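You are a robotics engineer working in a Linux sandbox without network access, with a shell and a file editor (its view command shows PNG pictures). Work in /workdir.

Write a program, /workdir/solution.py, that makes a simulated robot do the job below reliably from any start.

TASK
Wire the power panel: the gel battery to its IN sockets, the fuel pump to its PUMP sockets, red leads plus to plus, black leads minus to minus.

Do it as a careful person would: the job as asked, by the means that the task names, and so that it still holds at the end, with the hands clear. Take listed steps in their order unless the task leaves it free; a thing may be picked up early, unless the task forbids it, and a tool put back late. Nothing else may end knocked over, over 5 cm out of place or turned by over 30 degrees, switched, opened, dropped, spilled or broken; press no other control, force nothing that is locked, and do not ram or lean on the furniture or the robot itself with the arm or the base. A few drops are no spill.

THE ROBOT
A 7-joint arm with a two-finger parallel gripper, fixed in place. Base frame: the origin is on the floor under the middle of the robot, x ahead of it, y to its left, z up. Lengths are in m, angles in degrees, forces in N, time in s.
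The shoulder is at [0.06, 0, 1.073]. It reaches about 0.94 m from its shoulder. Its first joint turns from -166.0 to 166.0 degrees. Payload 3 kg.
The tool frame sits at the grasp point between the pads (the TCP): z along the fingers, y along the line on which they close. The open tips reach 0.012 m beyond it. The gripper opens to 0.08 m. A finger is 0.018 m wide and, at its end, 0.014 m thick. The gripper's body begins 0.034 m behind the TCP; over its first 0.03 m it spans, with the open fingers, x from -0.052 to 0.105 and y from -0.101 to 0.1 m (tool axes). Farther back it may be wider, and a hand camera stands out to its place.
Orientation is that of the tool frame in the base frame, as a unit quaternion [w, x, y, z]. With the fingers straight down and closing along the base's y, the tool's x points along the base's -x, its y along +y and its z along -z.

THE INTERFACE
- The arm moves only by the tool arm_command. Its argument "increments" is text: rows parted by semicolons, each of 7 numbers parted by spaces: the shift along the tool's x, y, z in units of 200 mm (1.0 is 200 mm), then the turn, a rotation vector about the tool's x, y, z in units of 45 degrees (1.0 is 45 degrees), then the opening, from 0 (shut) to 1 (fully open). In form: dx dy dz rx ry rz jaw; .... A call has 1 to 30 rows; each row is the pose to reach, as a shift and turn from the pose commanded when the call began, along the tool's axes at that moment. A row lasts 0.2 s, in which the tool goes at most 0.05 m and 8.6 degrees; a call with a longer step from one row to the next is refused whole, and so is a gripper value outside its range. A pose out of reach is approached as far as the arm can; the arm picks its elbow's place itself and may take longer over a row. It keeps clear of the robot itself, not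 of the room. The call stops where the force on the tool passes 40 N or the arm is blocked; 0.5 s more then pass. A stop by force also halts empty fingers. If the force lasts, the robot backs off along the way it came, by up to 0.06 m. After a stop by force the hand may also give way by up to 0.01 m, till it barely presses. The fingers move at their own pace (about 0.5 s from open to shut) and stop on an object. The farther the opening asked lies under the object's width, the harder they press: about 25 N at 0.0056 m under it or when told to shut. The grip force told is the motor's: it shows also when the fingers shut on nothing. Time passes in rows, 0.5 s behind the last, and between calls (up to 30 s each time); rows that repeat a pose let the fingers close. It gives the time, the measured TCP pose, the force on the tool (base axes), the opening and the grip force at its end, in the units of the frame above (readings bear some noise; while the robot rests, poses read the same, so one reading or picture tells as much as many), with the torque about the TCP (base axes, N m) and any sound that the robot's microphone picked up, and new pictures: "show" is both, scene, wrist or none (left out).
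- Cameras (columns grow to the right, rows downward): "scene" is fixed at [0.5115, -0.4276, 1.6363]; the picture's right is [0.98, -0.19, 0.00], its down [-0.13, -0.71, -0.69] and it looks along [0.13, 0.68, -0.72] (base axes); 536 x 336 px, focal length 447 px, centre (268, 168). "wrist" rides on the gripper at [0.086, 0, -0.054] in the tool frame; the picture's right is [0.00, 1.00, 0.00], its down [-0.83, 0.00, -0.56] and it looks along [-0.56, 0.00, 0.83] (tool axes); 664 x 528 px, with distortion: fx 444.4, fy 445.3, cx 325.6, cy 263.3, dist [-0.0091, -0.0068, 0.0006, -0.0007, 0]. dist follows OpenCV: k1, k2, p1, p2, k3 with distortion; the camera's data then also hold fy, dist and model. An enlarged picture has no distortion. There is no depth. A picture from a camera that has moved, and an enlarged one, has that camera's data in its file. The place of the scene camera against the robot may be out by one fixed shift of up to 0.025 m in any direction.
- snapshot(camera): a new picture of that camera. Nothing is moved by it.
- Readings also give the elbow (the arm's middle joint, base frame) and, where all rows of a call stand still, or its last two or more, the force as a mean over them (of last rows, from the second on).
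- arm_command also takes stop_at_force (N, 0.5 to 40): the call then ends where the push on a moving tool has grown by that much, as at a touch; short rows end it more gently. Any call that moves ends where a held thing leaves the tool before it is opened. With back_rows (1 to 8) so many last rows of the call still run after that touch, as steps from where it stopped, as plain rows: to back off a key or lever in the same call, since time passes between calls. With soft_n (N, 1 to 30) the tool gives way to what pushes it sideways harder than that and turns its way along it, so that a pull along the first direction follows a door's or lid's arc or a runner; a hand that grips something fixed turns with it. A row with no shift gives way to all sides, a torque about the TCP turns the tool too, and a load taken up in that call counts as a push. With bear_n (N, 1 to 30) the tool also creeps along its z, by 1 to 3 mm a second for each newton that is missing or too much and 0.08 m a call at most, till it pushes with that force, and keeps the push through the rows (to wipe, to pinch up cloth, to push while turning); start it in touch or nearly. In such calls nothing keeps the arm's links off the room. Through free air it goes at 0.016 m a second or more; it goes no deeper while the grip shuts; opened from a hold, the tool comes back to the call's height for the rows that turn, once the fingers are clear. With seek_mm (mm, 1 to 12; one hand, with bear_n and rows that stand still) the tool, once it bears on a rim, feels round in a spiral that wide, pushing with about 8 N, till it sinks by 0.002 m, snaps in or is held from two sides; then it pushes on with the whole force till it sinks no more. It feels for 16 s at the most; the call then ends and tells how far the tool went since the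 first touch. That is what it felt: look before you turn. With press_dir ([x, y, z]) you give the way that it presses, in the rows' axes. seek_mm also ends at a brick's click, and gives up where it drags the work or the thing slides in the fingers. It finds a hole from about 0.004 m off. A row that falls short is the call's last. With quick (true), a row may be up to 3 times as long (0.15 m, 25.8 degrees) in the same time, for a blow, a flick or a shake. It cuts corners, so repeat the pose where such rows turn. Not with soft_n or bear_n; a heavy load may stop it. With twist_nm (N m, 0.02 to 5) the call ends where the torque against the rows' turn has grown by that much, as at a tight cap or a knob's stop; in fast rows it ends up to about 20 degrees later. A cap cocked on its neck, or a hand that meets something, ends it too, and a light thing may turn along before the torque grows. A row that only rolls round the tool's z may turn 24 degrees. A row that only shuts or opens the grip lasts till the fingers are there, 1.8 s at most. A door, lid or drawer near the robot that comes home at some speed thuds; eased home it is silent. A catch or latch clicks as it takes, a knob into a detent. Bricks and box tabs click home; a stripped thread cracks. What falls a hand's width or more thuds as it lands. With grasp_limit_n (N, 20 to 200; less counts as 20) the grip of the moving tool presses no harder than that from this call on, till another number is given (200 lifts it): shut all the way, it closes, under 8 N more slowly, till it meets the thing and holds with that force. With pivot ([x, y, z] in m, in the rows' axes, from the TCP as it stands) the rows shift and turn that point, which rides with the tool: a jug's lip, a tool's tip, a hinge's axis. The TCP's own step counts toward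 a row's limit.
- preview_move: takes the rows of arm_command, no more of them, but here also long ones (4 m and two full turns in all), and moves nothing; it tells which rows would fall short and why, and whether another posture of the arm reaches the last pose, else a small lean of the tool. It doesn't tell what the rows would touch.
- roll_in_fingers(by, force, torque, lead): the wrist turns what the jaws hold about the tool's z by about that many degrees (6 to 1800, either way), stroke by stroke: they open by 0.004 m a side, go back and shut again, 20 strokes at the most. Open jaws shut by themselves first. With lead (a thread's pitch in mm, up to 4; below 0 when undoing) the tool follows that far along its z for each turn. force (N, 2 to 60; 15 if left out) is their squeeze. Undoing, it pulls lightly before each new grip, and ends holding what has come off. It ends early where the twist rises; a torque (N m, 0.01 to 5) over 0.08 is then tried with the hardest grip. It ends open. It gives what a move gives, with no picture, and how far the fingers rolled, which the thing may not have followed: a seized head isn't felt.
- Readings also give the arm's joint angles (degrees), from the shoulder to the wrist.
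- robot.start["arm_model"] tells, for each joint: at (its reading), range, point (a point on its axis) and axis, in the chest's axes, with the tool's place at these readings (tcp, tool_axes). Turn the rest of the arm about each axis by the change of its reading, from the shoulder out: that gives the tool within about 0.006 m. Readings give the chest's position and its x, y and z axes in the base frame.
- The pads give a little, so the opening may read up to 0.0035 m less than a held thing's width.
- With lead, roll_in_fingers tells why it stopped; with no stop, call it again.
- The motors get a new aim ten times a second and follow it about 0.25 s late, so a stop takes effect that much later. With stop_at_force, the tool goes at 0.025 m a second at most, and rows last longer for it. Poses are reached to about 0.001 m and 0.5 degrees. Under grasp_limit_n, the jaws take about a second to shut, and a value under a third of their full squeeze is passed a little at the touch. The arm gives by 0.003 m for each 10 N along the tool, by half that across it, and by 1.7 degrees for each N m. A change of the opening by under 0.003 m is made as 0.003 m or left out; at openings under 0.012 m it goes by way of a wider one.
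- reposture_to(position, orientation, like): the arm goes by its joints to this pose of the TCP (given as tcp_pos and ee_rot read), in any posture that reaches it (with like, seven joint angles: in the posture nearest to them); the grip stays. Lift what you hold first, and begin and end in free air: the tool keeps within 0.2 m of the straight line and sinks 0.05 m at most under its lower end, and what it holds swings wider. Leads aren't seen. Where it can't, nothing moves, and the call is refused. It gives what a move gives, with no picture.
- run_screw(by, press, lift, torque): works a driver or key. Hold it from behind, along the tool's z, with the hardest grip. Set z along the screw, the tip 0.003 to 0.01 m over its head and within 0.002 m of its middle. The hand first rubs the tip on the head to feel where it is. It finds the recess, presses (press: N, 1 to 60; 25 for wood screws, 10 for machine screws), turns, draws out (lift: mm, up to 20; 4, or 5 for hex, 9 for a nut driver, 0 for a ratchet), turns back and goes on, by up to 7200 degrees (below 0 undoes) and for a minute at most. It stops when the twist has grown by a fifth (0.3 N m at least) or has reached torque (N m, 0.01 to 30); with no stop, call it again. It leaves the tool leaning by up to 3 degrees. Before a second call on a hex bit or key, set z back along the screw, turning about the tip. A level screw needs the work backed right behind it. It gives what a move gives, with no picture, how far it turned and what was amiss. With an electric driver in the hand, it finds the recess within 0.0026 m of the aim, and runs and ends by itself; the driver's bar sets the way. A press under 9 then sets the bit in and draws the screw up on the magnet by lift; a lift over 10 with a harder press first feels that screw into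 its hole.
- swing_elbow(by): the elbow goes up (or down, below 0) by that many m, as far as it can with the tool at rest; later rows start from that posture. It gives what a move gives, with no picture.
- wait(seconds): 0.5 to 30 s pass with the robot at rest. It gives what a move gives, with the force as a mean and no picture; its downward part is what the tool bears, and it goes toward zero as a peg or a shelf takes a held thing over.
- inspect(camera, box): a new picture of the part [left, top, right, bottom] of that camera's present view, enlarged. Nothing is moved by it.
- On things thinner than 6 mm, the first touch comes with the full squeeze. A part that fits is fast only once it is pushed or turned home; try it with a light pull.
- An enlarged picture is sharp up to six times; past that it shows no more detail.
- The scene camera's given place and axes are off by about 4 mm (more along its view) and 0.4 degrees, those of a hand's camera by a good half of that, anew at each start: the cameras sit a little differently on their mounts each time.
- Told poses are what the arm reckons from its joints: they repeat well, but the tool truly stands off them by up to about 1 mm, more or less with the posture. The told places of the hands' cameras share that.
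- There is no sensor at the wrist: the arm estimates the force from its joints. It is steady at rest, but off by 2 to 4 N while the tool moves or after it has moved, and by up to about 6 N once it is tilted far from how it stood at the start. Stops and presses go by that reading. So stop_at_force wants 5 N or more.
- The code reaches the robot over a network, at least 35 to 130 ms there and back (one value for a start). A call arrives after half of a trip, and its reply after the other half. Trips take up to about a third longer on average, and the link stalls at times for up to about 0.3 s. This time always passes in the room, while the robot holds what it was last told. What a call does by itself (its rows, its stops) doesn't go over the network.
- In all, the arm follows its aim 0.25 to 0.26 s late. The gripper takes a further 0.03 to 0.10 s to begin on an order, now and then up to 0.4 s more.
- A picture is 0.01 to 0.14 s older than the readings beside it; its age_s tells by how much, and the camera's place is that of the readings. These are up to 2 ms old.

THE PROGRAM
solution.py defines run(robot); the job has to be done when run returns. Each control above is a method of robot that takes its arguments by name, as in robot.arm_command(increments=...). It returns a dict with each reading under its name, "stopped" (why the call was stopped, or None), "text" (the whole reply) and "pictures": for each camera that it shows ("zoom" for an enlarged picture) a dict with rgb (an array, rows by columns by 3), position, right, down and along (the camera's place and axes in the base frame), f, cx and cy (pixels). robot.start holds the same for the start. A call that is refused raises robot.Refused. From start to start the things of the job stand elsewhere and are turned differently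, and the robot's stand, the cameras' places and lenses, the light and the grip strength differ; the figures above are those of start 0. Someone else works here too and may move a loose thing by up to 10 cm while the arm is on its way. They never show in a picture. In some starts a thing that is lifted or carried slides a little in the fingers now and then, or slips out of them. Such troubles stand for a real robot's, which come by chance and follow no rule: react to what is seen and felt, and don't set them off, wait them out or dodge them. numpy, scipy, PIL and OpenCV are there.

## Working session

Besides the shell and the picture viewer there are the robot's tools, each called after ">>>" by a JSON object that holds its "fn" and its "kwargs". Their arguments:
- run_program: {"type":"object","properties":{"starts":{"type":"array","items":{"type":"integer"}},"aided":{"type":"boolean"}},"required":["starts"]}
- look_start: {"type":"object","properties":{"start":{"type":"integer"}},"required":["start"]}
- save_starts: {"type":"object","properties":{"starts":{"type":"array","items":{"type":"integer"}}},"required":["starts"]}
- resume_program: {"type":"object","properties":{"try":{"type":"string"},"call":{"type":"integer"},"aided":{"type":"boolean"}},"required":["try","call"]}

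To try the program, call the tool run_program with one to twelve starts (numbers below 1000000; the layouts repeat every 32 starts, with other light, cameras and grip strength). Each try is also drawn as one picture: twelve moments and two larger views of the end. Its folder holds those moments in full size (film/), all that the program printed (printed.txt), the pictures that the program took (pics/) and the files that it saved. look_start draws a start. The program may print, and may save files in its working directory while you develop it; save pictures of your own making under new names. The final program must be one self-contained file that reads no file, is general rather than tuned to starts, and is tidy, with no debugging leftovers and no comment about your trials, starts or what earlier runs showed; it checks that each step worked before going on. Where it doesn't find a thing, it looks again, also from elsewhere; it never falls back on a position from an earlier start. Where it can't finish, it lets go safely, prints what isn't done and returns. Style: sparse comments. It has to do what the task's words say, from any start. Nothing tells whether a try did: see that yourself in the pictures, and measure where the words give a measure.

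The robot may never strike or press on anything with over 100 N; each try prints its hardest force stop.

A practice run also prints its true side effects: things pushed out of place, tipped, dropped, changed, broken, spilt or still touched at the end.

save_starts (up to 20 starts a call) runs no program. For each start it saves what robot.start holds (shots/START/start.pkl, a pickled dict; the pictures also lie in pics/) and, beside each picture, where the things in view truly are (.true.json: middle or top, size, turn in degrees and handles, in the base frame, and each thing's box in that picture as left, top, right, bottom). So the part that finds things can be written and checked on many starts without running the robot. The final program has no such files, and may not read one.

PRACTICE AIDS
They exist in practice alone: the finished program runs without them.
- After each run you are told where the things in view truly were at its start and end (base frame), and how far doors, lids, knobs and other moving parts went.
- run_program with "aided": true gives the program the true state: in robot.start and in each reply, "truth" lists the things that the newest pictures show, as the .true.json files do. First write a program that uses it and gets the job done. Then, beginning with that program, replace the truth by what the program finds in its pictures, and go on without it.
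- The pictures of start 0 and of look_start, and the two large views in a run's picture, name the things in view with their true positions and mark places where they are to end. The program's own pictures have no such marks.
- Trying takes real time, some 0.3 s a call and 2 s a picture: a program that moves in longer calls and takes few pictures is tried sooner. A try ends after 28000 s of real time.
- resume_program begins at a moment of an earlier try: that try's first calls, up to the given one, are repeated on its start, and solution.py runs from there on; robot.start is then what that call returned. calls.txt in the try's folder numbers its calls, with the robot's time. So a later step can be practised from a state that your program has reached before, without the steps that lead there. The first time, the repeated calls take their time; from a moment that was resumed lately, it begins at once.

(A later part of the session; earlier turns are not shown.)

```bash
cd /workdir && cat src/m_arm.py src/n_job.py src/z_run.py
```

```text
class Arm:
    """Motion and pictures, in the fixture frame."""

    def __init__(self, robot):
        self.robot, self.reply = robot, robot.start
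        self.frame, self.camera_shift = Frame(), np.zeros(3)
        self.gap = min(robot.start["opening"], 0.08)
        self.hand_camera = self.in_hand(robot.start["pictures"]["wrist"])

    @property
    def pos(self):
        return self.frame.local(self.reply["tcp_pos"])

    @property
    def axes(self):
        return self.frame.axes.T @ Rotation.from_quat(np.roll(self.reply["ee_rot"], -1)).as_matrix()

    @property
    def force(self):
        return np.array(self.reply["contact_force"]) @ self.frame.axes

    def heard(self, sound):
        return sound in str(self.reply.get("heard"))

    def line(self, pos=None, axes=None, gap=None, step=0.045, rest=0, after=None):
        """Poses, one for each row, that lead straight to the given one."""
        path = list(after or [])
        pos0, axes0, gap0 = path[-1] if path else (self.pos, self.axes, self.gap)
        shift = np.zeros(3) if pos is None else np.asarray(pos, float) - pos0
        turn = np.zeros(3) if axes is None else Rotation.from_matrix(axes0.T @ axes).as_rotvec()
        count = max(1, int(np.ceil(max(np.linalg.norm(shift) / step, np.linalg.norm(turn) / 0.135))))
        for t in np.arange(1, count + 1) / count:
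            path.append((pos0 + t * shift, axes0 @ Rotation.from_rotvec(t * turn).as_matrix(), gap0 if gap is None else gap))
        return path + path[-1:] * rest

    def follow(self, path, **options):
        """Run the poses; True if the arm wasn't stopped and didn't fall short."""
        while path:
            pos0, axes0 = self.pos, self.axes
            rows = [[*((pos - pos0) @ axes0 / 0.2), *(Rotation.from_matrix(axes0.T @ axes).as_rotvec() / (np.pi / 4)), gap / 0.08]
                    for pos, axes, gap in path[:30]]
            self.reply = self.robot.arm_command(increments="; ".join(" ".join(f"{v:.5f}" for v in row) for row in rows), **options)
            (pos, _, self.gap), path = path[len(rows) - 1], path[30:]
            if self.reply["stopped"] or np.linalg.norm(self.pos - pos) > 0.008:
                return False
        return True

    def move(self, pos=None, axes=None, gap=None, step=0.045, rest=0, **options):
        return self.follow(self.line(pos, axes, gap, step, rest), **options)

    def through(self, points, axes=None, step=0.03, **options):
        path = []
        for point in points:
            path = self.line(point, axes, step=step, after=path)
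        return self.follow(path, **options)

    def raise_elbow(self):
        """Undo the sideways drift of the elbow, which would bring the forearm low and the joints to their ends."""
        if abs(self.reply["joint angles"][2]) > 20:
            with contextlib.suppress(self.robot.Refused):
                self.reply = self.robot.swing_elbow(by=0.3)

    def view(self, picture):
        return View(picture, self.frame, self.camera_shift)

    def look(self):
        return self.view(self.robot.snapshot(camera="wrist")["pictures"]["wrist"])

    def in_hand(self, picture):
        """A wrist picture from the present pose, placed in the tool frame."""
        return View(picture, Frame(self.frame.world(self.pos), self.frame.axes @ self.axes))

    def zoom(self, point):
        """The wrist picture around a point, enlarged four times."""
        size = np.array(self.hand_camera.rgb.shape[1::-1])
        corner = np.clip(self.hand_camera.pixels((point - self.pos) @ self.axes) - size / 8, 0, size - size // 4).astype(int)
        return self.view(self.robot.inspect(camera="wrist", box=np.r_[corner, corner + size // 4].tolist())["pictures"]["zoom"])


OPEN_GAP, RELEASE_GAP = 0.08, 0.021
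HOVER_HEIGHT, CARRY_HEIGHT, SLIDE_LIFT = 0.1, 0.086, 0.012
OFF_SOCKET = np.array([0, -0.025, 0.055])
GENTLY = {"step": 0.005, "stop_at_force": 12}
SURVEYS = (((-0.23, 0.0, 0.235), -0.11, 0.26), ((-0.34, -0.12, 0.12, 0.34), -0.14, 0.22), ((-0.2, 0.0, 0.2), -0.08, 0.32))
MOST_MOVES, PATIENCE = 70, 14


def way_down(grip, shift):
    """The TCP's way to a grip: hovering, low beside it, just over it, at it."""
    pos, fingers = grip[[0, 1, 3]], hand_axes(grip[2])[:, 2]
    rise = fingers / fingers[2]
    return [pos + shift + (HOVER_HEIGHT - pos[2]) * rise, pos + shift + SLIDE_LIFT * rise, pos + SLIDE_LIFT * rise, pos]


def pitched(pos, axes, pivot, angle):
    """A pose turned nose up about a point."""
    turn = Rotation.from_rotvec(angle * RIGHT).as_matrix()
    return pivot + turn @ (pos - pivot), turn @ axes


class Job:
    def __init__(self, robot):
        self.robot, self.arm = robot, Arm(robot)
        self.sockets = grid(SOCKET_X, [0], [SOCKET_HEIGHT])
        self.snapped = np.zeros(8, bool)
        self.tried, self.knot, self.idle = [], None, 0

    def find_boxes(self):
        """Set the frame roughly: from the scene camera, else from elsewhere with the arm out of the way."""
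        arm = self.arm
        frame, _ = find_fixture(View(self.robot.start["pictures"]["scene"]))
        for heading in np.radians([0, 35, -35, 70, -70]):
            if frame is None:
                arm.move(turn_z(heading) @ [0.42, 0, 1.28], hand_axes(heading - np.pi / 2, 0), rest=1)
                views = View(self.robot.snapshot(camera="scene")["pictures"]["scene"]), arm.look()
                frame, _ = max(map(find_fixture, views), key=lambda found: found[1])
        arm.frame = frame or arm.frame
        return frame is not None

    def find_sockets(self):
        arm = self.arm
        pictures, in_hand, frame = [], [], None
        for x, y in ((-0.15, -0.11), (0.15, -0.11), (0, -0.18), (-0.2, -0.16), (0.2, -0.16)):
            if frame is None:
                arm.move([x, y, 0.21], hand_axes(0, 0), OPEN_GAP, rest=1)
                pictures.append(arm.look().picture)
                in_hand.append(arm.in_hand(pictures[-1]))
            if frame is None and len(pictures) > 1:
                arm.camera_shift = camera_shift(in_hand, OPEN_GAP)
                frame = refine_fixture(arm.frame, [arm.view(picture) for picture in pictures])
        if frame is None:
            return False
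        arm.frame = frame
        for pair in ([5, 7], [4, 6], [1, 3], [0, 2]):
            arm.move([self.sockets[pair, 0].mean(), -0.045, 0.075], hand_axes(), rest=1)
            view = arm.look()
            for p in pair:
                hole = find_hole(view, self.sockets[p])
                if hole is not None:
                    self.sockets[p] = hole
        return True

    def seated_plugs(self, pictures, colour):
        """Scores and poses of the plugs that may be in sockets."""
        found = []
        for p in np.flatnonzero(np.repeat(COLOURS, 2) == colour):
            x = self.sockets[p, 0]
            score, pose = min(pictures, key=lambda picture: abs(picture.view.eye[0] - x)).plug_in(x, colour)
            if score > 0.3 or self.snapped[p]:
                found.append((score + 0.2 + 0.6 * self.snapped[p], np.array([x, pose[1] if score > 0.3 else SEATED_Y, 0, SOCKET_HEIGHT])))
        return found

    def survey(self, recalled):
        """The four leads as they lie now, or None. `recalled`: numbers and poses of the plugs as they were left."""
        arm, pictures, leads = self.arm, [], None
        for stations, y, height in SURVEYS:
            for x in stations if arm.pos[0] < 0 else stations[::-1]:
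                arm.move([x, y, height], hand_axes(0, np.radians(-20)), OPEN_GAP, rest=1)
                pictures.append(BenchPicture(arm.look()))
                arm.raise_elbow()
            red, black = (find_leads(pictures, colour, self.seated_plugs(pictures[:3], colour),
                                     [pose for p, pose in recalled if COLOURS[p // 2] == colour and not is_in(pose)]) for colour in ("red", "black"))
            if red and black:
                leads = [red[0], black[0], red[1], black[1]]
                if all(lead.score > 0.65 or lead.seated.all() for lead in leads):
                    break
        return leads

    def holds_plug(self):
        return 0.0095 < self.arm.reply["opening"] < 0.0135

    def holds_something(self):
        return self.arm.reply["opening"] > 0.001

    def grasp(self, grip, shift):
        """Come down from hovering and shut the fingers. False if they met something on the way."""
        arm, way = self.arm, way_down(grip, shift)
        arm.move(way[1] + 0.1 * (way[0] - way[1]), step=0.03)
        arm.through(way[1:], **GENTLY)
        self.note("down")
        if np.linalg.norm(arm.pos - way[-1]) > 0.004:
            return False
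        arm.move(gap=0)
        self.note("shut")
        return True

    def let_go(self, grip, shift):
        self.arm.move(gap=grip[4])
        way = way_down(grip, shift)
        self.arm.through(np.array(way[2::-1]) + self.arm.pos - way[-1])

    def lift(self, shift):
        low = self.arm.pos + SLIDE_LIFT * UP
        return self.arm.through([low, low + shift, [*(low + shift)[:2], CARRY_HEIGHT]], **GENTLY)

    def lay(self, grip, shift):
        """Carry the held plug over to a grip and let it go there. False if it was held back on the way."""
        arm, pos = self.arm, grip[[0, 1, 3]]
        if not arm.move([*(pos + shift)[:2], arm.pos[2]], hand_axes(grip[2]), **GENTLY):
            return False
        low = pos + SLIDE_LIFT * UP
        arm.through([low + shift, low, pos + 0.001 * UP], **GENTLY)
        self.note("laid")
        if arm.pos[2] > low[2] + 0.015:
            return False
        self.let_go(grip, shift)
        return True

    def lay_down_here(self):
        """Lower whatever is still held, open the fingers and rise."""
        arm = self.arm
        if self.holds_something():
            arm.move([arm.pos[0], min(arm.pos[1], LAY_Y), arm.pos[2]], **GENTLY)
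            arm.move([*arm.pos[:2], GRIP_HEIGHT + 0.001], **GENTLY)
        arm.move(gap=RELEASE_GAP)
        arm.move([*arm.pos[:2], HOVER_HEIGHT], step=0.03)

    def bring_to_socket(self, p):
        """Carry the held plug to its socket, look how it sits in the fingers, and aim it level at the hole."""
        arm = self.arm
        before = self.sockets[p] + [0, -PLUG_TIP - GRIP_BACK - 0.014, GRIP_HEIGHT - PLUG_HALF_WIDTH]
        if not (arm.through([[before[0], before[1] - 0.004, CARRY_HEIGHT], before], hand_axes(), **GENTLY) and arm.move(rest=1)):
            return False
        tip, pitch = held_plug(arm.zoom(arm.pos - 0.005 * UP), arm.pos)
        self.note("held", (tip - arm.pos) * 1000, f"{np.degrees(pitch):.1f}")
        pos, axes = pitched(arm.pos, arm.axes, tip, np.clip(np.radians(0.6) - pitch, -0.15, 0.36))
        return arm.move(pos + self.sockets[p] - 0.006 * AHEAD - tip, axes, rest=1, **GENTLY)

    def press_home(self, p):
        """Push the held plug in until it snaps and let it go; else draw it out again. True if it snapped."""
        arm, start = self.arm, self.arm.pos
        self.note("ready")
        self.peek("ready")
        arm.move(rest=2, bear_n=25, seek_mm=4, press_dir=list(arm.axes[1]))
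        self.note("press")
        for rock in np.radians(np.diff([0, 3, 6, 0, -3, -6])):
            if arm.heard("snap") or not self.holds_plug():
                break
            arm.move(*pitched(arm.pos, arm.axes, self.sockets[p], rock), rest=4, bear_n=28, press_dir=list(arm.axes[1]))
            self.note("rock")
        self.snapped[p] = arm.heard("snap")
        if self.snapped[p]:
            arm.move(gap=RELEASE_GAP)
            arm.move(arm.pos + OFF_SOCKET, step=0.03)
        else:
            self.peek("failed")
            arm.through([[start[0], LAY_Y + 0.008, start[2]], [start[0], LAY_Y, CARRY_HEIGHT]], step=0.008)
        return self.snapped[p]

    def grip_in_socket(self, plug):
        arm = self.arm
        pos = plug_points(plug, [[0, -GRIP_BACK, GRIP_HEIGHT - PLUG_HALF_WIDTH]])[0]
        arm.move(pos + OFF_SOCKET, hand_axes(), RELEASE_GAP)
        if arm.move(pos, **GENTLY):
            arm.move(gap=0)
            self.note("in socket")
            if self.holds_plug():
                return True
        arm.move(gap=RELEASE_GAP)
        arm.move(pos + OFF_SOCKET, step=0.03)
        return False

    def reseat(self, plug):
        """Push home a plug that sticks loosely in its socket."""
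        if self.grip_in_socket(plug) and not self.press_home(socket_of(plug)):
            self.lay_down_here()

    def unplug(self, plug, goal, points):
        """Draw a plug out of its socket and lay it down at a spot."""
        arm = self.arm
        if self.grip_in_socket(plug):
            self.snapped[socket_of(plug)] = False
            arm.move([arm.pos[0], LAY_Y + 0.008, arm.pos[2]], step=0.004)
            self.note("drawn")
            there = body_grips(goal)
            if not (arm.move([arm.pos[0], LAY_Y, CARRY_HEIGHT], **GENTLY) and self.lay(there, way_in(there, goal, points))):
                self.lay_down_here()

    def earlier_tries(self, p, plug):
        """The grips and goals that were tried before on a plug at this same place."""
        return [attempt for kind, place, attempt in self.tried if kind == p % 4 and np.linalg.norm(place - plug[:2]) < 0.012]

    def move_plug(self, planner, p, goal, via=None):
        """Move a plug to a spot or into its socket, as far as that goes without force; first to the pose `via`, if given."""
        arm, plug = self.arm, planner.plugs[p]
        others = np.delete(planner.points, p // 2, 0).reshape(-1, 4)
        if is_in(plug):
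            self.unplug(plug, goal, others)
            return
        first_try, choice = not self.earlier_tries(p, plug), planner.best_grip(p, is_in(goal))
        self.tried.append((p % 4, plug[:2], (choice, goal)))
        grip = planner.grips[p, choice].copy()
        shift = way_in(grip, plug, planner.points.reshape(-1, 4))
        arm.move(way_down(grip, shift)[0], hand_axes(grip[2]), grip[4], rest=1)
        score, seen = BenchPicture(arm.look()).fit(poses_around(plug, 0.001), COLOURS[p // 2], False)
        self.note("hover", choice, shift[:2] * 1000, f"{score:.2f}", (seen - plug)[:3] * [1000, 1000, 57])
        if score > 0.3:
            grip[:2] += 0.6 * (seen - plug)[:2]
        elif first_try:
            return
        on_body = grip[3] > CORD_GRIP_HEIGHT
        if not (self.grasp(grip, shift) and (self.holds_plug() if on_body else self.holds_something())):
            self.let_go(grip, shift)
            return
        self.peek("grip")
        free = self.lift(shift)
        if free and via is not None:
            there = laying_grip(grip, plug, via)
            free = arm.move([*there[:2], CARRY_HEIGHT], hand_axes(there[2]), **GENTLY)
            self.note("via")
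        if free and is_in(goal):
            free = self.bring_to_socket(p)
            if free and self.press_home(p):
                return
            goal = planner.spare_spot(p)
        if free and self.holds_something():
            there = laying_grip(grip, plug, goal)
            if self.lay(there, way_in(there, goal, others)):
                return
        if not (self.holds_something() and self.lay(grip, shift)):
            self.lay_down_here()

    def next_move(self, planner, leads, tangle):
        """The arguments of the next move, or None. Of two leads in a knot, one is plugged in and the other drawn out of it."""
        if self.knot is None or self.idle > PATIENCE:
            self.knot = tangle.knot(leads, self.idle > PATIENCE)
            self.idle = 0 if self.knot else self.idle
        if self.knot is None:
            plan = planner.plan()
            self.planned(plan, planner)
            return plan[0] if plan else None
        anchor, other = self.knot
        self.note("knot", self.knot)
        if not leads[anchor].seated.all():
            return planner.anchoring_move(anchor)
        for p in 2 * other + np.flatnonzero(leads[other].seated):
            return p, spot_before(planner.plugs[p])
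        self.knot = None
        return planner.drawing_move(other, anchor)

    def wire_up(self):
        """Do the job. Returns what kept it from being done, or None."""
        if not (self.find_boxes() and self.find_sockets()):
            return "the battery, panel and pump weren't found"
        recalled, tangle, moved, most_in = [], None, None, 0
        for _ in range(MOST_MOVES):
            leads = self.survey(recalled)
            if leads is None:
                self.seen(None, None)
                return "the four leads weren't all found"
            plugs, tangle = np.concatenate([lead.plugs for lead in leads]), Tangle(leads, tangle, moved)
            self.seen(leads, tangle)
            recalled = list(enumerate(plugs))
            sockets = {p: socket_of(plugs[p]) for p in np.flatnonzero(is_in(plugs))}
            self.snapped &= np.isin(np.arange(8), [socket for p, socket in sockets.items() if plugs[p, 1] > SEATED_Y - 0.003])
            self.idle, most_in = (self.idle + 1) * (self.snapped.sum() <= most_in), max(most_in, self.snapped.sum())
            astray = [p for p, socket in sockets.items() if socket != p]
            unsure = [p for p, socket in sockets.items() if not self.snapped[socket]]
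            if astray:
                moved = astray[0]
                self.unplug(plugs[moved], spot_before(plugs[moved]), np.zeros((0, 4)))
            elif unsure:
                moved = unsure[0]
                self.reseat(plugs[moved])
            elif self.snapped.all():
                return None
            else:
                planner = Planner(leads, tangle, [self.earlier_tries(p, plugs[p]) for p in range(8)])
                move = self.next_move(planner, leads, tangle)
                if move is None:
                    return "no way was found to move the leads"
                self.move_plug(planner, *move)
                recalled.append(move[:2])
                moved, tangle = move[0], tangle if len(move) == 2 else None
        return "the plugs couldn't be got in"


def run(robot):
    job = Job(robot)
    try:
        trouble = job.wire_up()
    except Exception as error:
        trouble = f"the work broke off ({error})"
        if job.arm.gap == 0:
            with contextlib.suppress(robot.Refused):
                job.lay_down_here()
    if trouble is None:
        print("Done: the battery is wired to IN and the fuel pump to PUMP.")
    else:
        empty = [" ".join(socket) for socket, snapped in zip(SOCKETS, job.snapped) if not snapped]
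        print(f"Not done: {trouble}. Not plugged in: {', '.join(empty) or 'none known, but the last check failed'}.")
```

```bash
cd /workdir && cat src/a_head.py src/b_cam.py src/c_fix.py src/d_ring.py src/e_plug.py
```

```text
"""Wire the power panel: battery to IN, fuel pump to PUMP, red to plus, black to minus.

Lengths are in metres. The fixture frame has its origin on the bench under the GLOW plus
socket, x along the row of boxes, y into their front faces and z up.
"""
import contextlib
import itertools

import cv2
import numpy as np
from scipy import ndimage, sparse
from scipy.optimize import least_squares
from scipy.sparse.csgraph import dijkstra
from scipy.spatial.distance import cdist
from scipy.spatial.transform import Rotation

RIGHT, AHEAD, UP = np.eye(3)
BENCH_HEIGHT = 0.82
SOCKET_HEIGHT = 0.048
PAIR_PITCH = 0.034
PLUS_X = {"battery": -0.220, "IN": -0.095, "GLOW": 0.0, "PUMP": 0.095, "fuel pump": 0.230}

# Leads are numbered red, black on the battery's side, then red, black on the pump's side; plugs are 2 * lead + (0 left, 1 right).
COLOURS = ("red", "black", "red", "black")
SOCKETS = [(name, sign) for pair in (("battery", "IN"), ("PUMP", "fuel pump")) for sign in ("plus", "minus") for name in pair]
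SOCKET_X = np.array([PLUS_X[name] + PAIR_PITCH * (sign == "minus") for name, sign in SOCKETS])

def turn_z(angle):
    c, s = np.cos(angle), np.sin(angle)
    return np.array([[c, -s, 0.0], [s, c, 0.0], [0.0, 0.0, 1.0]])


def grid(*axes):
    return np.stack(np.meshgrid(*axes, indexing="ij"), -1).reshape(-1, len(axes))


class Frame:
    def __init__(self, origin=(0.0, 0.0, 0.0), axes=np.eye(3)):
        self.origin, self.axes = np.array(origin, float), axes

    def local(self, point):
        return (np.asarray(point, float) - self.origin) @ self.axes

    def world(self, point):
        return self.origin + np.asarray(point, float) @ self.axes.T


class View:
    """A picture with its camera, placed in the given frame."""

    def __init__(self, picture, frame=Frame(), shift=(0.0, 0.0, 0.0)):
        self.picture = picture
        self.rgb = np.asarray(picture["rgb"], np.float32)
        u, _, vt = np.linalg.svd(np.array([picture[k] for k in ("right", "down", "along")], float))
        self.axes = u @ vt @ frame.axes
        self.eye = frame.local(picture["position"]) + np.asarray(shift) @ self.axes
        self.focal = np.array([picture["f"], picture.get("fy", picture["f"])])
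        self.centre = np.array([picture["cx"], picture["cy"]])
        self.dist = np.array(picture.get("dist", np.zeros(5)), float)

    def pixels(self, points):
        q = (np.asarray(points, float) - self.eye) @ self.axes.T
        depth = np.maximum(q[..., 2], 1e-3)
        x, y = q[..., 0] / depth, q[..., 1] / depth
        r2 = np.minimum(x * x + y * y, 2.0)
        k1, k2, p1, p2, k3 = self.dist
        gain = 1 + r2 * (k1 + r2 * (k2 + r2 * k3))
        xd = x * gain + 2 * p1 * x * y + p2 * (r2 + 2 * x * x)
        yd = y * gain + p1 * (r2 + 2 * y * y) + 2 * p2 * x * y
        return np.stack([xd, yd], -1) * self.focal + self.centre

    def rays(self, pixels):
        matrix = np.array([[self.focal[0], 0, self.centre[0]], [0, self.focal[1], self.centre[1]], [0, 0, 1]])
        flat = cv2.undistortPoints(np.array(pixels, float).reshape(-1, 1, 2), matrix, self.dist).reshape(-1, 2)
        return (np.c_[flat, np.ones(len(flat))] @ self.axes).reshape(np.shape(pixels)[:-1] + (3,))

    def on_plane(self, pixels, axis, level):
        rays = self.rays(pixels)
        return self.eye + rays * ((level - self.eye[axis]) / rays[..., axis])[..., None]

    def sees(self, points, margin=0):
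        px = self.pixels(points)
        return np.all((px >= margin) & (px <= np.array(self.rgb.shape[1::-1]) - 1 - margin), -1)

    def sample(self, points, image=None):
        return pick(self.rgb if image is None else image, self.pixels(points))


def pick(image, pixels):
    """Bilinear values of an image at any array of pixels."""
    flat = np.clip(pixels, -10, 4000).astype(np.float32).reshape(-1, 2)
    rows = np.pad(flat, ((0, -len(flat) % 512), (0, 0))).reshape(-1, 512, 2)
    values = cv2.remap(image, rows, None, cv2.INTER_LINEAR, borderMode=cv2.BORDER_REPLICATE)
    return values.reshape((-1,) + image.shape[2:])[:len(flat)].reshape(pixels.shape[:-1] + image.shape[2:])


def blur(image, sigma):
    return cv2.GaussianBlur(image, (0, 0), sigma)


def ramp(value, low, high):
    return np.clip((value - low) / (high - low), 0, 1)


def redness(rgb):
    return (rgb[..., 0] - np.maximum(rgb[..., 1], rgb[..., 2])) / (rgb[..., 0] + 25)


def find_fixture(view):
    """Rough frame of the row of boxes, from the yellow pump and the blue panel beside it."""
    rgb = blur(view.rgb, 0.8)
    red, green, blue = np.moveaxis(rgb, -1, 0)
    top = rgb.max(-1) + 20
    yellow = ramp((green - blue) / top, 0.3, 0.45) * ramp(green / (red + 1), 0.62, 0.72)
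    navy = ramp((blue - red) / top, 0.15, 0.35)
    plain = 1 - ramp(np.ptp(rgb, axis=-1) / top, 0.15, 0.3)
    wood = ramp((red - blue) / top, 0.15, 0.3)
    maps = [blur(m, 1.0) for m in (yellow, navy, plain, wood)]
    heights = [0.02, 0.05, 0.08]
    parts = [
        (0, grid(np.linspace(0.198, 0.293, 6), [0], heights), 2.0),
        (1, grid(np.linspace(-0.116, 0.151, 12), [0], heights), 2.0),
        (2, grid(np.linspace(-0.11, 0.145, 10), [0.012, 0.045], [0.097]), 1.0),
        (2, grid(np.linspace(0.205, 0.285, 4), [0.012, 0.035], [0.097]), 0.5),
        (2, grid(np.linspace(-0.295, -0.16, 6), [0], heights), 0.5),
        (2, grid(np.linspace(-0.12, 0.3, 12), [-0.022], [0]), 1.0),
        (3, grid(np.linspace(-0.31, 0.31, 14), [-0.005], [0.006]), 0.5),
    ]

    def best_of(poses):
        cos, sin = np.cos(poses[:, 2:]), np.sin(poses[:, 2:])
        total = np.zeros(len(poses))
        for index, points, weight in parts:
            x, y, z = points.T
            world = np.stack([poses[:, :1] + cos * x - sin * y, poses[:, 1:2] + sin * x + cos * y,
                              np.tile(BENCH_HEIGHT + z, (len(poses), 1))], -1)
            total += weight * (view.sample(world, maps[index]) * view.sees(world)).mean(1)
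        facing = (poses[:, 1] - view.eye[1]) * cos[:, 0] - (poses[:, 0] - view.eye[0]) * sin[:, 0] > 0
        total *= facing / sum(weight for *_, weight in parts)
        return total.max(), poses[total.argmax()]

    count, _, stats, centres = cv2.connectedComponentsWithStats((yellow > 0.5).astype(np.uint8))
    found = []
    for k in sorted(range(1, count), key=lambda k: -stats[k, cv2.CC_STAT_AREA])[:4]:
        pump = view.on_plane(centres[k], 2, BENCH_HEIGHT + 0.055)
        if np.hypot(*pump[:2]) > 1.3:
            continue
        dx, dy, yaw = grid(np.arange(0.215, 0.28, 0.01), np.arange(-0.02, 0.041, 0.01), np.radians(np.arange(0, 360, 2))).T
        poses = np.c_[pump[0] - np.cos(yaw) * dx + np.sin(yaw) * dy, pump[1] - np.sin(yaw) * dx - np.cos(yaw) * dy, yaw]
        steps = np.arange(-4, 5)
        found.append(best_of(best_of(poses)[1] + grid(steps * 0.003, steps * 0.003, steps * 0.008)))
    score, pose = max(found, key=lambda item: item[0], default=(0, None))
    return (Frame([pose[0], pose[1], BENCH_HEIGHT], turn_z(pose[2])), score) if score > 0.7 else (None, score)


def peak(scores):
    """Place of the highest score, to a fraction of a cell."""
    index = np.array(np.unravel_index(scores.argmax(), scores.shape))
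    place = index.astype(float)
    for axis, step in enumerate(np.eye(scores.ndim, dtype=int)):
        if 0 < index[axis] < scores.shape[axis] - 1:
            before, middle, after = (scores[tuple(index + k * step)] for k in (-1, 0, 1))
            place[axis] += 0.5 * (before - after) / min(before - 2 * middle + after, -1e-9)
    return place


def find_ring(view, image, guess, reach, bands, cell):
    """Middle of the pattern of (inner radius, outer radius, value) bands near `guess` on the front face."""
    half = round(1.25 * bands[-1][1] / cell)
    span = half + round(reach / cell)
    radius = np.hypot(*np.ogrid[-half:half + 1, -half:half + 1]) * cell
    template = sum(value * ((radius >= inner) & (radius < outer)) for inner, outer, value in bands)
    steps = np.arange(-span, span + 1) * cell
    patch = view.sample(guess + grid(steps, [0], steps).reshape(len(steps), len(steps), 3), image)
    scores = cv2.matchTemplate(patch, blur(template.astype(np.float32), 1.5), cv2.TM_CCOEFF_NORMED)
    dx, dz = (peak(scores) - (span - half)) * cell
    centre = guess + [dx, 0, dz]
    return centre if scores.max() > 0.68 and view.sees(centre, 25) else None


def fit_rings(views, offset):
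    """Shift and turn of the row of red rings, looked for around an offset; None if too few of them show."""
    seen = []
    for view in views:
        red = redness(view.rgb)
        for ring in grid(list(PLUS_X.values()), [0], [SOCKET_HEIGHT]):
            centre = find_ring(view, red, ring + offset, 0.035, [(0.0045, 0.009, 1)], 0.0003) if view.sees(ring + offset) else None
            if centre is not None:
                seen.append((view, ring, view.pixels(centre)))
    if len({ring[0] for _, ring, _ in seen}) < 4:
        return None

    def errors(q):
        return np.concatenate([view.pixels(q[:3] + turn_z(q[3]) @ ring) - pixel for view, ring, pixel in seen])

    fit = least_squares(errors, np.r_[offset, 0], loss="soft_l1", x_scale=0.01)
    matched = {ring[0] for (_, ring, _), miss in zip(seen, fit.fun.reshape(-1, 2)) if np.hypot(*miss) < 4}
    return fit.x if len(matched) >= 4 and abs(fit.x[2]) < 0.012 else None


def refine_fixture(frame, views):
    """The fixture frame from wrist pictures that are placed in a rough one, or None."""
    for offset in sorted(grid(np.arange(-2, 3) * 0.045, np.arange(-3, 4) * 0.03, [0]), key=np.linalg.norm):
        fit = fit_rings(views, offset)
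        if fit is not None:
            closer = fit_rings(views, fit[:3])
            fit = fit if closer is None else closer
            return Frame(frame.world(fit[:3]), frame.axes @ turn_z(fit[3]))
    return None


def find_hole(view, guess):
    return find_ring(view, view.rgb.mean(-1), guess, 0.004, [(0, 0.0023, -0.8), (0.0025, 0.0032, 1)], 0.0001)


def camera_shift(views, gap):
    """Error of the hand camera's told place, from the edges between the white fingers and their pads.

    The views are given in the tool frame.
    """
    slope = sum(cv2.Sobel(blur(np.log(view.rgb.mean(-1) + 20), 1.0), cv2.CV_32F, 1, 0) for view in views)
    edge = np.r_[grid([0.009], [gap / 2 + 0.0094], np.linspace(-0.004, 0.007, 16)),
                 grid(np.linspace(-0.003, 0.007, 16), [gap / 2 + 0.008], [-0.0062])]
    points, side = np.r_[edge, edge * [1, -1, 1]], np.repeat([1, -1], len(edge))
    view = views[0]

    def contrast(shifts, image):
        return (view.sample(points - (shifts @ view.axes)[..., None, :], image) * side).mean(-1)

    across, along = np.arange(-14, 15) * 0.0005, np.arange(-28, 29) * 0.0005
    shifts = grid(across, across, along)
    best = shifts[contrast(shifts, blur(slope, 1.5)).argmax()]
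    for step in (0.0002, 0.00004):
        shifts = best + grid(*[np.arange(-6, 7) * step] * 3)
        best = shifts[contrast(shifts, slope).argmax()]
    return best


# A plug's pose is (x, y, yaw, height). Its own y runs from the cord to the pin's tip.
PLUG_HALF_WIDTH, PLUG_ROUNDING = 0.006, 0.0017
PLUG_REAR, PLUG_FRONT, PLUG_TIP, PLUG_TAIL = -0.021, 0.005, 0.021, -0.031
SEATED_Y = -0.006


def wrap(angle):
    return (angle + np.pi) % (2 * np.pi) - np.pi


def plug_points(poses, points):
    x, y, yaw, height = np.moveaxis(np.asarray(poses, float)[..., None], -2, 0)
    across, along, up = np.moveaxis(np.asarray(points, float), -1, 0)
    cos, sin = np.cos(yaw), np.sin(yaw)
    return np.stack([x + cos * across - sin * along, y + sin * across + cos * along, height + up], -1)


def plug_axis(poses, along):
    return plug_points(poses, grid([0], along, [0]))


def poses_around(pose, step):
    steps = np.arange(-3, 4) * step
    return pose + grid(steps, steps, 50 * steps, [0])


def apart(pose, other):
    """Least distance between the axes of two plug bodies."""
    along = np.linspace(PLUG_REAR, PLUG_FRONT, 7)
    return np.linalg.norm(plug_axis(pose, along)[:, None] - plug_axis(other, along), axis=-1).min()


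class BenchPicture:
    """Finds plugs and cords in a picture of the bench."""

    def __init__(self, view):
        self.view = view
        self.log = blur(np.log(view.rgb + 8), 0.6)
        r, g, b = np.moveaxis(blur(view.rgb, 0.7), -1, 0)
        red = (r - g - np.maximum(g - b, 0)) / (r + 25)
        shade = self.off_bench(self.log.mean(-1))
        tint = self.off_bench(blur(self.log[..., 2] - self.log[..., 1], 1.3))
        black = np.maximum(ramp(-shade, 0.08, 0.35), ramp(-tint, 0.01, 0.04) * (1 - ramp(shade, 0.35, 0.5)))
        self.maps = {"red": ramp(red * (r / 255 + 0.1), 0.06, 0.13), "black": black * (1 - ramp(red, 0.06, 0.13))}
        self.red = blur(self.maps["red"], 1.3)
        self.dark = blur(self.log[..., 0], 0.9)
        self.found = {}

    @staticmethod
    def off_bench(image):
        return image - cv2.resize(ndimage.median_filter(blur(image, 2)[::8, ::8], 13), image.shape[::-1])

    def edge_score(self, poses, reach, pin):
        """How well all parts of a plug's outline show at each pose."""
        sight = plug_points(poses, [[0, -0.008, 0]])[:, 0] - self.view.eye
        across = np.cos(poses[:, 2]) * sight[:, 0] + np.sin(poses[:, 2]) * sight[:, 1]
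        normal = np.stack([-sight[:, 2], 0 * across, across], -1)[:, None] / np.hypot(across, sight[:, 2])[:, None, None]
        corner = (PLUG_HALF_WIDTH - PLUG_ROUNDING) * np.sign(normal) + PLUG_ROUNDING * normal
        steps = np.linspace(0, 1, 5)[:, None]
        along = np.array([0.0, 1.0, 0.0])
        parts = []
        for side in (-1, 1):
            parts += [((-0.018 + 0.02 * steps) * along + side * corner, normal),
                      ((0.012 + 0.007 * steps) * along + side * 0.002 * normal, normal),
                      ((-0.0255 - 0.005 * steps) * along + side * (0.0038 - 0.001 * steps) * normal, normal)]
        for y in (PLUG_FRONT - 0.0005, PLUG_REAR + 0.0005):
            parts.append(((steps - 0.5) * [0.008, 0, 0] + [0, y, 0.0055] + 0 * normal, along + 0 * normal))
        points = np.concatenate([p for p, _ in parts], 1)
        offsets = reach * np.concatenate([n + 0 * p for p, n in parts], 1)
        step = (self.view.sample(plug_points(poses, points + offsets), self.log)
                - self.view.sample(plug_points(poses, points - offsets), self.log))
        step = np.sqrt((step ** 2).mean(-1))
        strength = (step / (step + 0.2)).reshape(len(poses), len(parts), -1).mean(-1)
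        return np.exp(np.average(np.log(strength + 0.02), 1, [2, pin, 1, 2, pin, 1, 2 * pin, 2]))

    def colour_score(self, poses, colour, pin):
        """How well the body and cone have the colour, and how much the pin shines."""
        def values(xs, ys, z, image):
            return self.view.sample(plug_points(poses, grid(xs, ys, [z])), image).reshape(len(poses), len(xs), -1)

        body = values([-0.0035, 0, 0.0035], [-0.017, -0.008, 0.001], 0.006, self.maps[colour]).mean((1, 2))
        cone = values([0], [-0.026, -0.029, -0.032], 0.001, self.maps[colour]).mean((1, 2))
        left, *middle, right = values([-0.004, -0.0008, 0, 0.0008, 0.004], np.linspace(0.01, 0.018, 4), 0.001,
                                      self.log[..., 1].copy()).swapaxes(0, 1)
        shine = ramp(np.max(middle, 0) - np.maximum(left, right), 0.05, 0.35).mean(-1)
        filled = body ** 2 if colour == "red" else np.sqrt(np.minimum(2 * body, 1))
        return filled * np.sqrt(np.minimum(1.5 * cone, 1)) * (0.4 + 0.6 * shine if pin else 1)

    def fit(self, poses, colour, pin=True):
        """Score and pose of the best plug among or next to the poses; `pin` tells whether its pin should show."""
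        scores = self.edge_score(poses, 0.0013, pin) * self.colour_score(poses, colour, pin)
        pose = poses[scores.argmax()]
        if scores.max() > 0.15:
            for step, reach in ((0.0006, 0.0008), (0.00025, 0.0006)):
                poses = poses_around(pose, step)
                pose = poses[self.edge_score(poses, reach, pin).argmax()]
        return float((self.edge_score(pose[None], 0.0011, pin) * self.colour_score(pose[None], colour, pin))[0]), pose

    def plug_in(self, x, colour):
        """Score and pose of a plug that sticks in the socket at x."""
        poses = grid(x + np.arange(-1, 2) * 0.001, SEATED_Y + np.arange(-14, 3) * 0.001, [-0.04, 0, 0.04], [SOCKET_HEIGHT])
        score, pose = self.fit(poses, colour, False)
        top = plug_points(pose, grid([0], np.linspace(-0.018, 0.003, 22), [PLUG_HALF_WIDTH]))
        mottle = np.abs(np.diff(self.view.sample(top, self.log) @ [[1, 1], [0, 0], [0, -1]], axis=0)).sum()
        return score * self.view.sees(top).all() * (1 - ramp(mottle, 1.8, 2.4)), pose

    def cord_score(self, points, normal, colour):
        """How well a cord of the colour shows at the points, running across `normal`."""
        if colour == "red":
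            return self.view.sample(points, self.red)
        beside = [np.maximum(*(self.view.sample(points + side * reach * normal, self.dark) for reach in (0.0038, 0.007)))
                  for side in (-1, 1)]
        depth = np.maximum(np.minimum(*beside) - self.view.sample(points, self.dark) - 0.02, 0)
        return np.minimum(1.3 * depth / (depth + 0.1), 1) * self.view.sees(points)

    def cord_map(self, colour):
        if colour == "red":
            return self.red
        return ramp(cv2.morphologyEx(self.dark, cv2.MORPH_BLACKHAT, np.ones((13, 13))), 0.05, 0.25)

    def blobs(self, colour):
        """Poses where a patch of the colour has about a plug body's shape."""
        xs, ys = np.arange(-0.5, 0.5, 0.0015), np.arange(-0.26, 0.08, 0.0015)
        points = grid(xs, ys, [PLUG_HALF_WIDTH]).reshape(len(xs), len(ys), 3)
        free = (points[..., 1] < -0.008) | (np.abs(points[..., 0]) > 0.33)
        flat = (self.view.sample(points, self.maps[colour]) * self.view.sees(points) * free).astype(np.float32)
        dx, dy = np.mgrid[-15:16, -15:16] * 0.0015
        yaws, responses = np.radians(np.arange(0, 180, 15)), []
        for yaw in yaws:
            across, along = np.abs(dx * np.cos(yaw) + dy * np.sin(yaw)), np.abs(dy * np.cos(yaw) - dx * np.sin(yaw))
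            inside, beside = (across < 0.0065) & (along < 0.014), (across > 0.011) & (across < 0.016) & (along < 0.014)
            responses.append(cv2.filter2D(flat, -1, inside / inside.sum() - 0.5 * beside / beside.sum()))
        best = np.max(responses, 0)
        i, j = np.nonzero((best == ndimage.maximum_filter(best, 11)) & (best > 0.35))
        order = np.argsort(-best[i, j])[:24]
        return np.c_[xs[i], ys[j], yaws[np.argmax(responses, 0)[i, j]]][order]

    def plugs(self, colour):
        """Scores and poses of the loose plugs of one colour."""
        if colour in self.found:
            return self.found[colour]
        tries = grid(np.arange(-4, 5) * 0.0015, np.arange(-7, 8) * 0.002, np.radians([-18, -9, 0, 9, 18]))
        found = []
        for x, y, yaw in self.blobs(colour):
            poses = []
            for heading in (yaw, yaw + np.pi):
                body = [x, y] + tries[:, :2] @ turn_z(heading)[:2, :2].T
                yaws = wrap(heading + tries[:, 2])
                poses.append(np.c_[body + 0.008 * np.c_[-np.sin(yaws), np.cos(yaws)], yaws, np.full(len(yaws), PLUG_HALF_WIDTH)])
            found.append(self.fit(np.concatenate(poses), colour))
        kept = self.found[colour] = []
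        for score, pose in sorted(found, key=lambda item: -item[0]):
            whole = self.view.sees(plug_axis(pose, [PLUG_TIP, PLUG_TAIL]), 4).all()
            corners = plug_points(pose, grid([-0.004, 0.004], [PLUG_REAR, PLUG_FRONT], [0]))
            on_board = np.any((corners[:, 1] > -0.008) & (np.abs(corners[:, 0]) < 0.32))
            if score > 0.2 and whole and not on_board and all(apart(pose, other) > 0.0115 for _, other in kept):
                kept.append((score, pose))
        return kept
```

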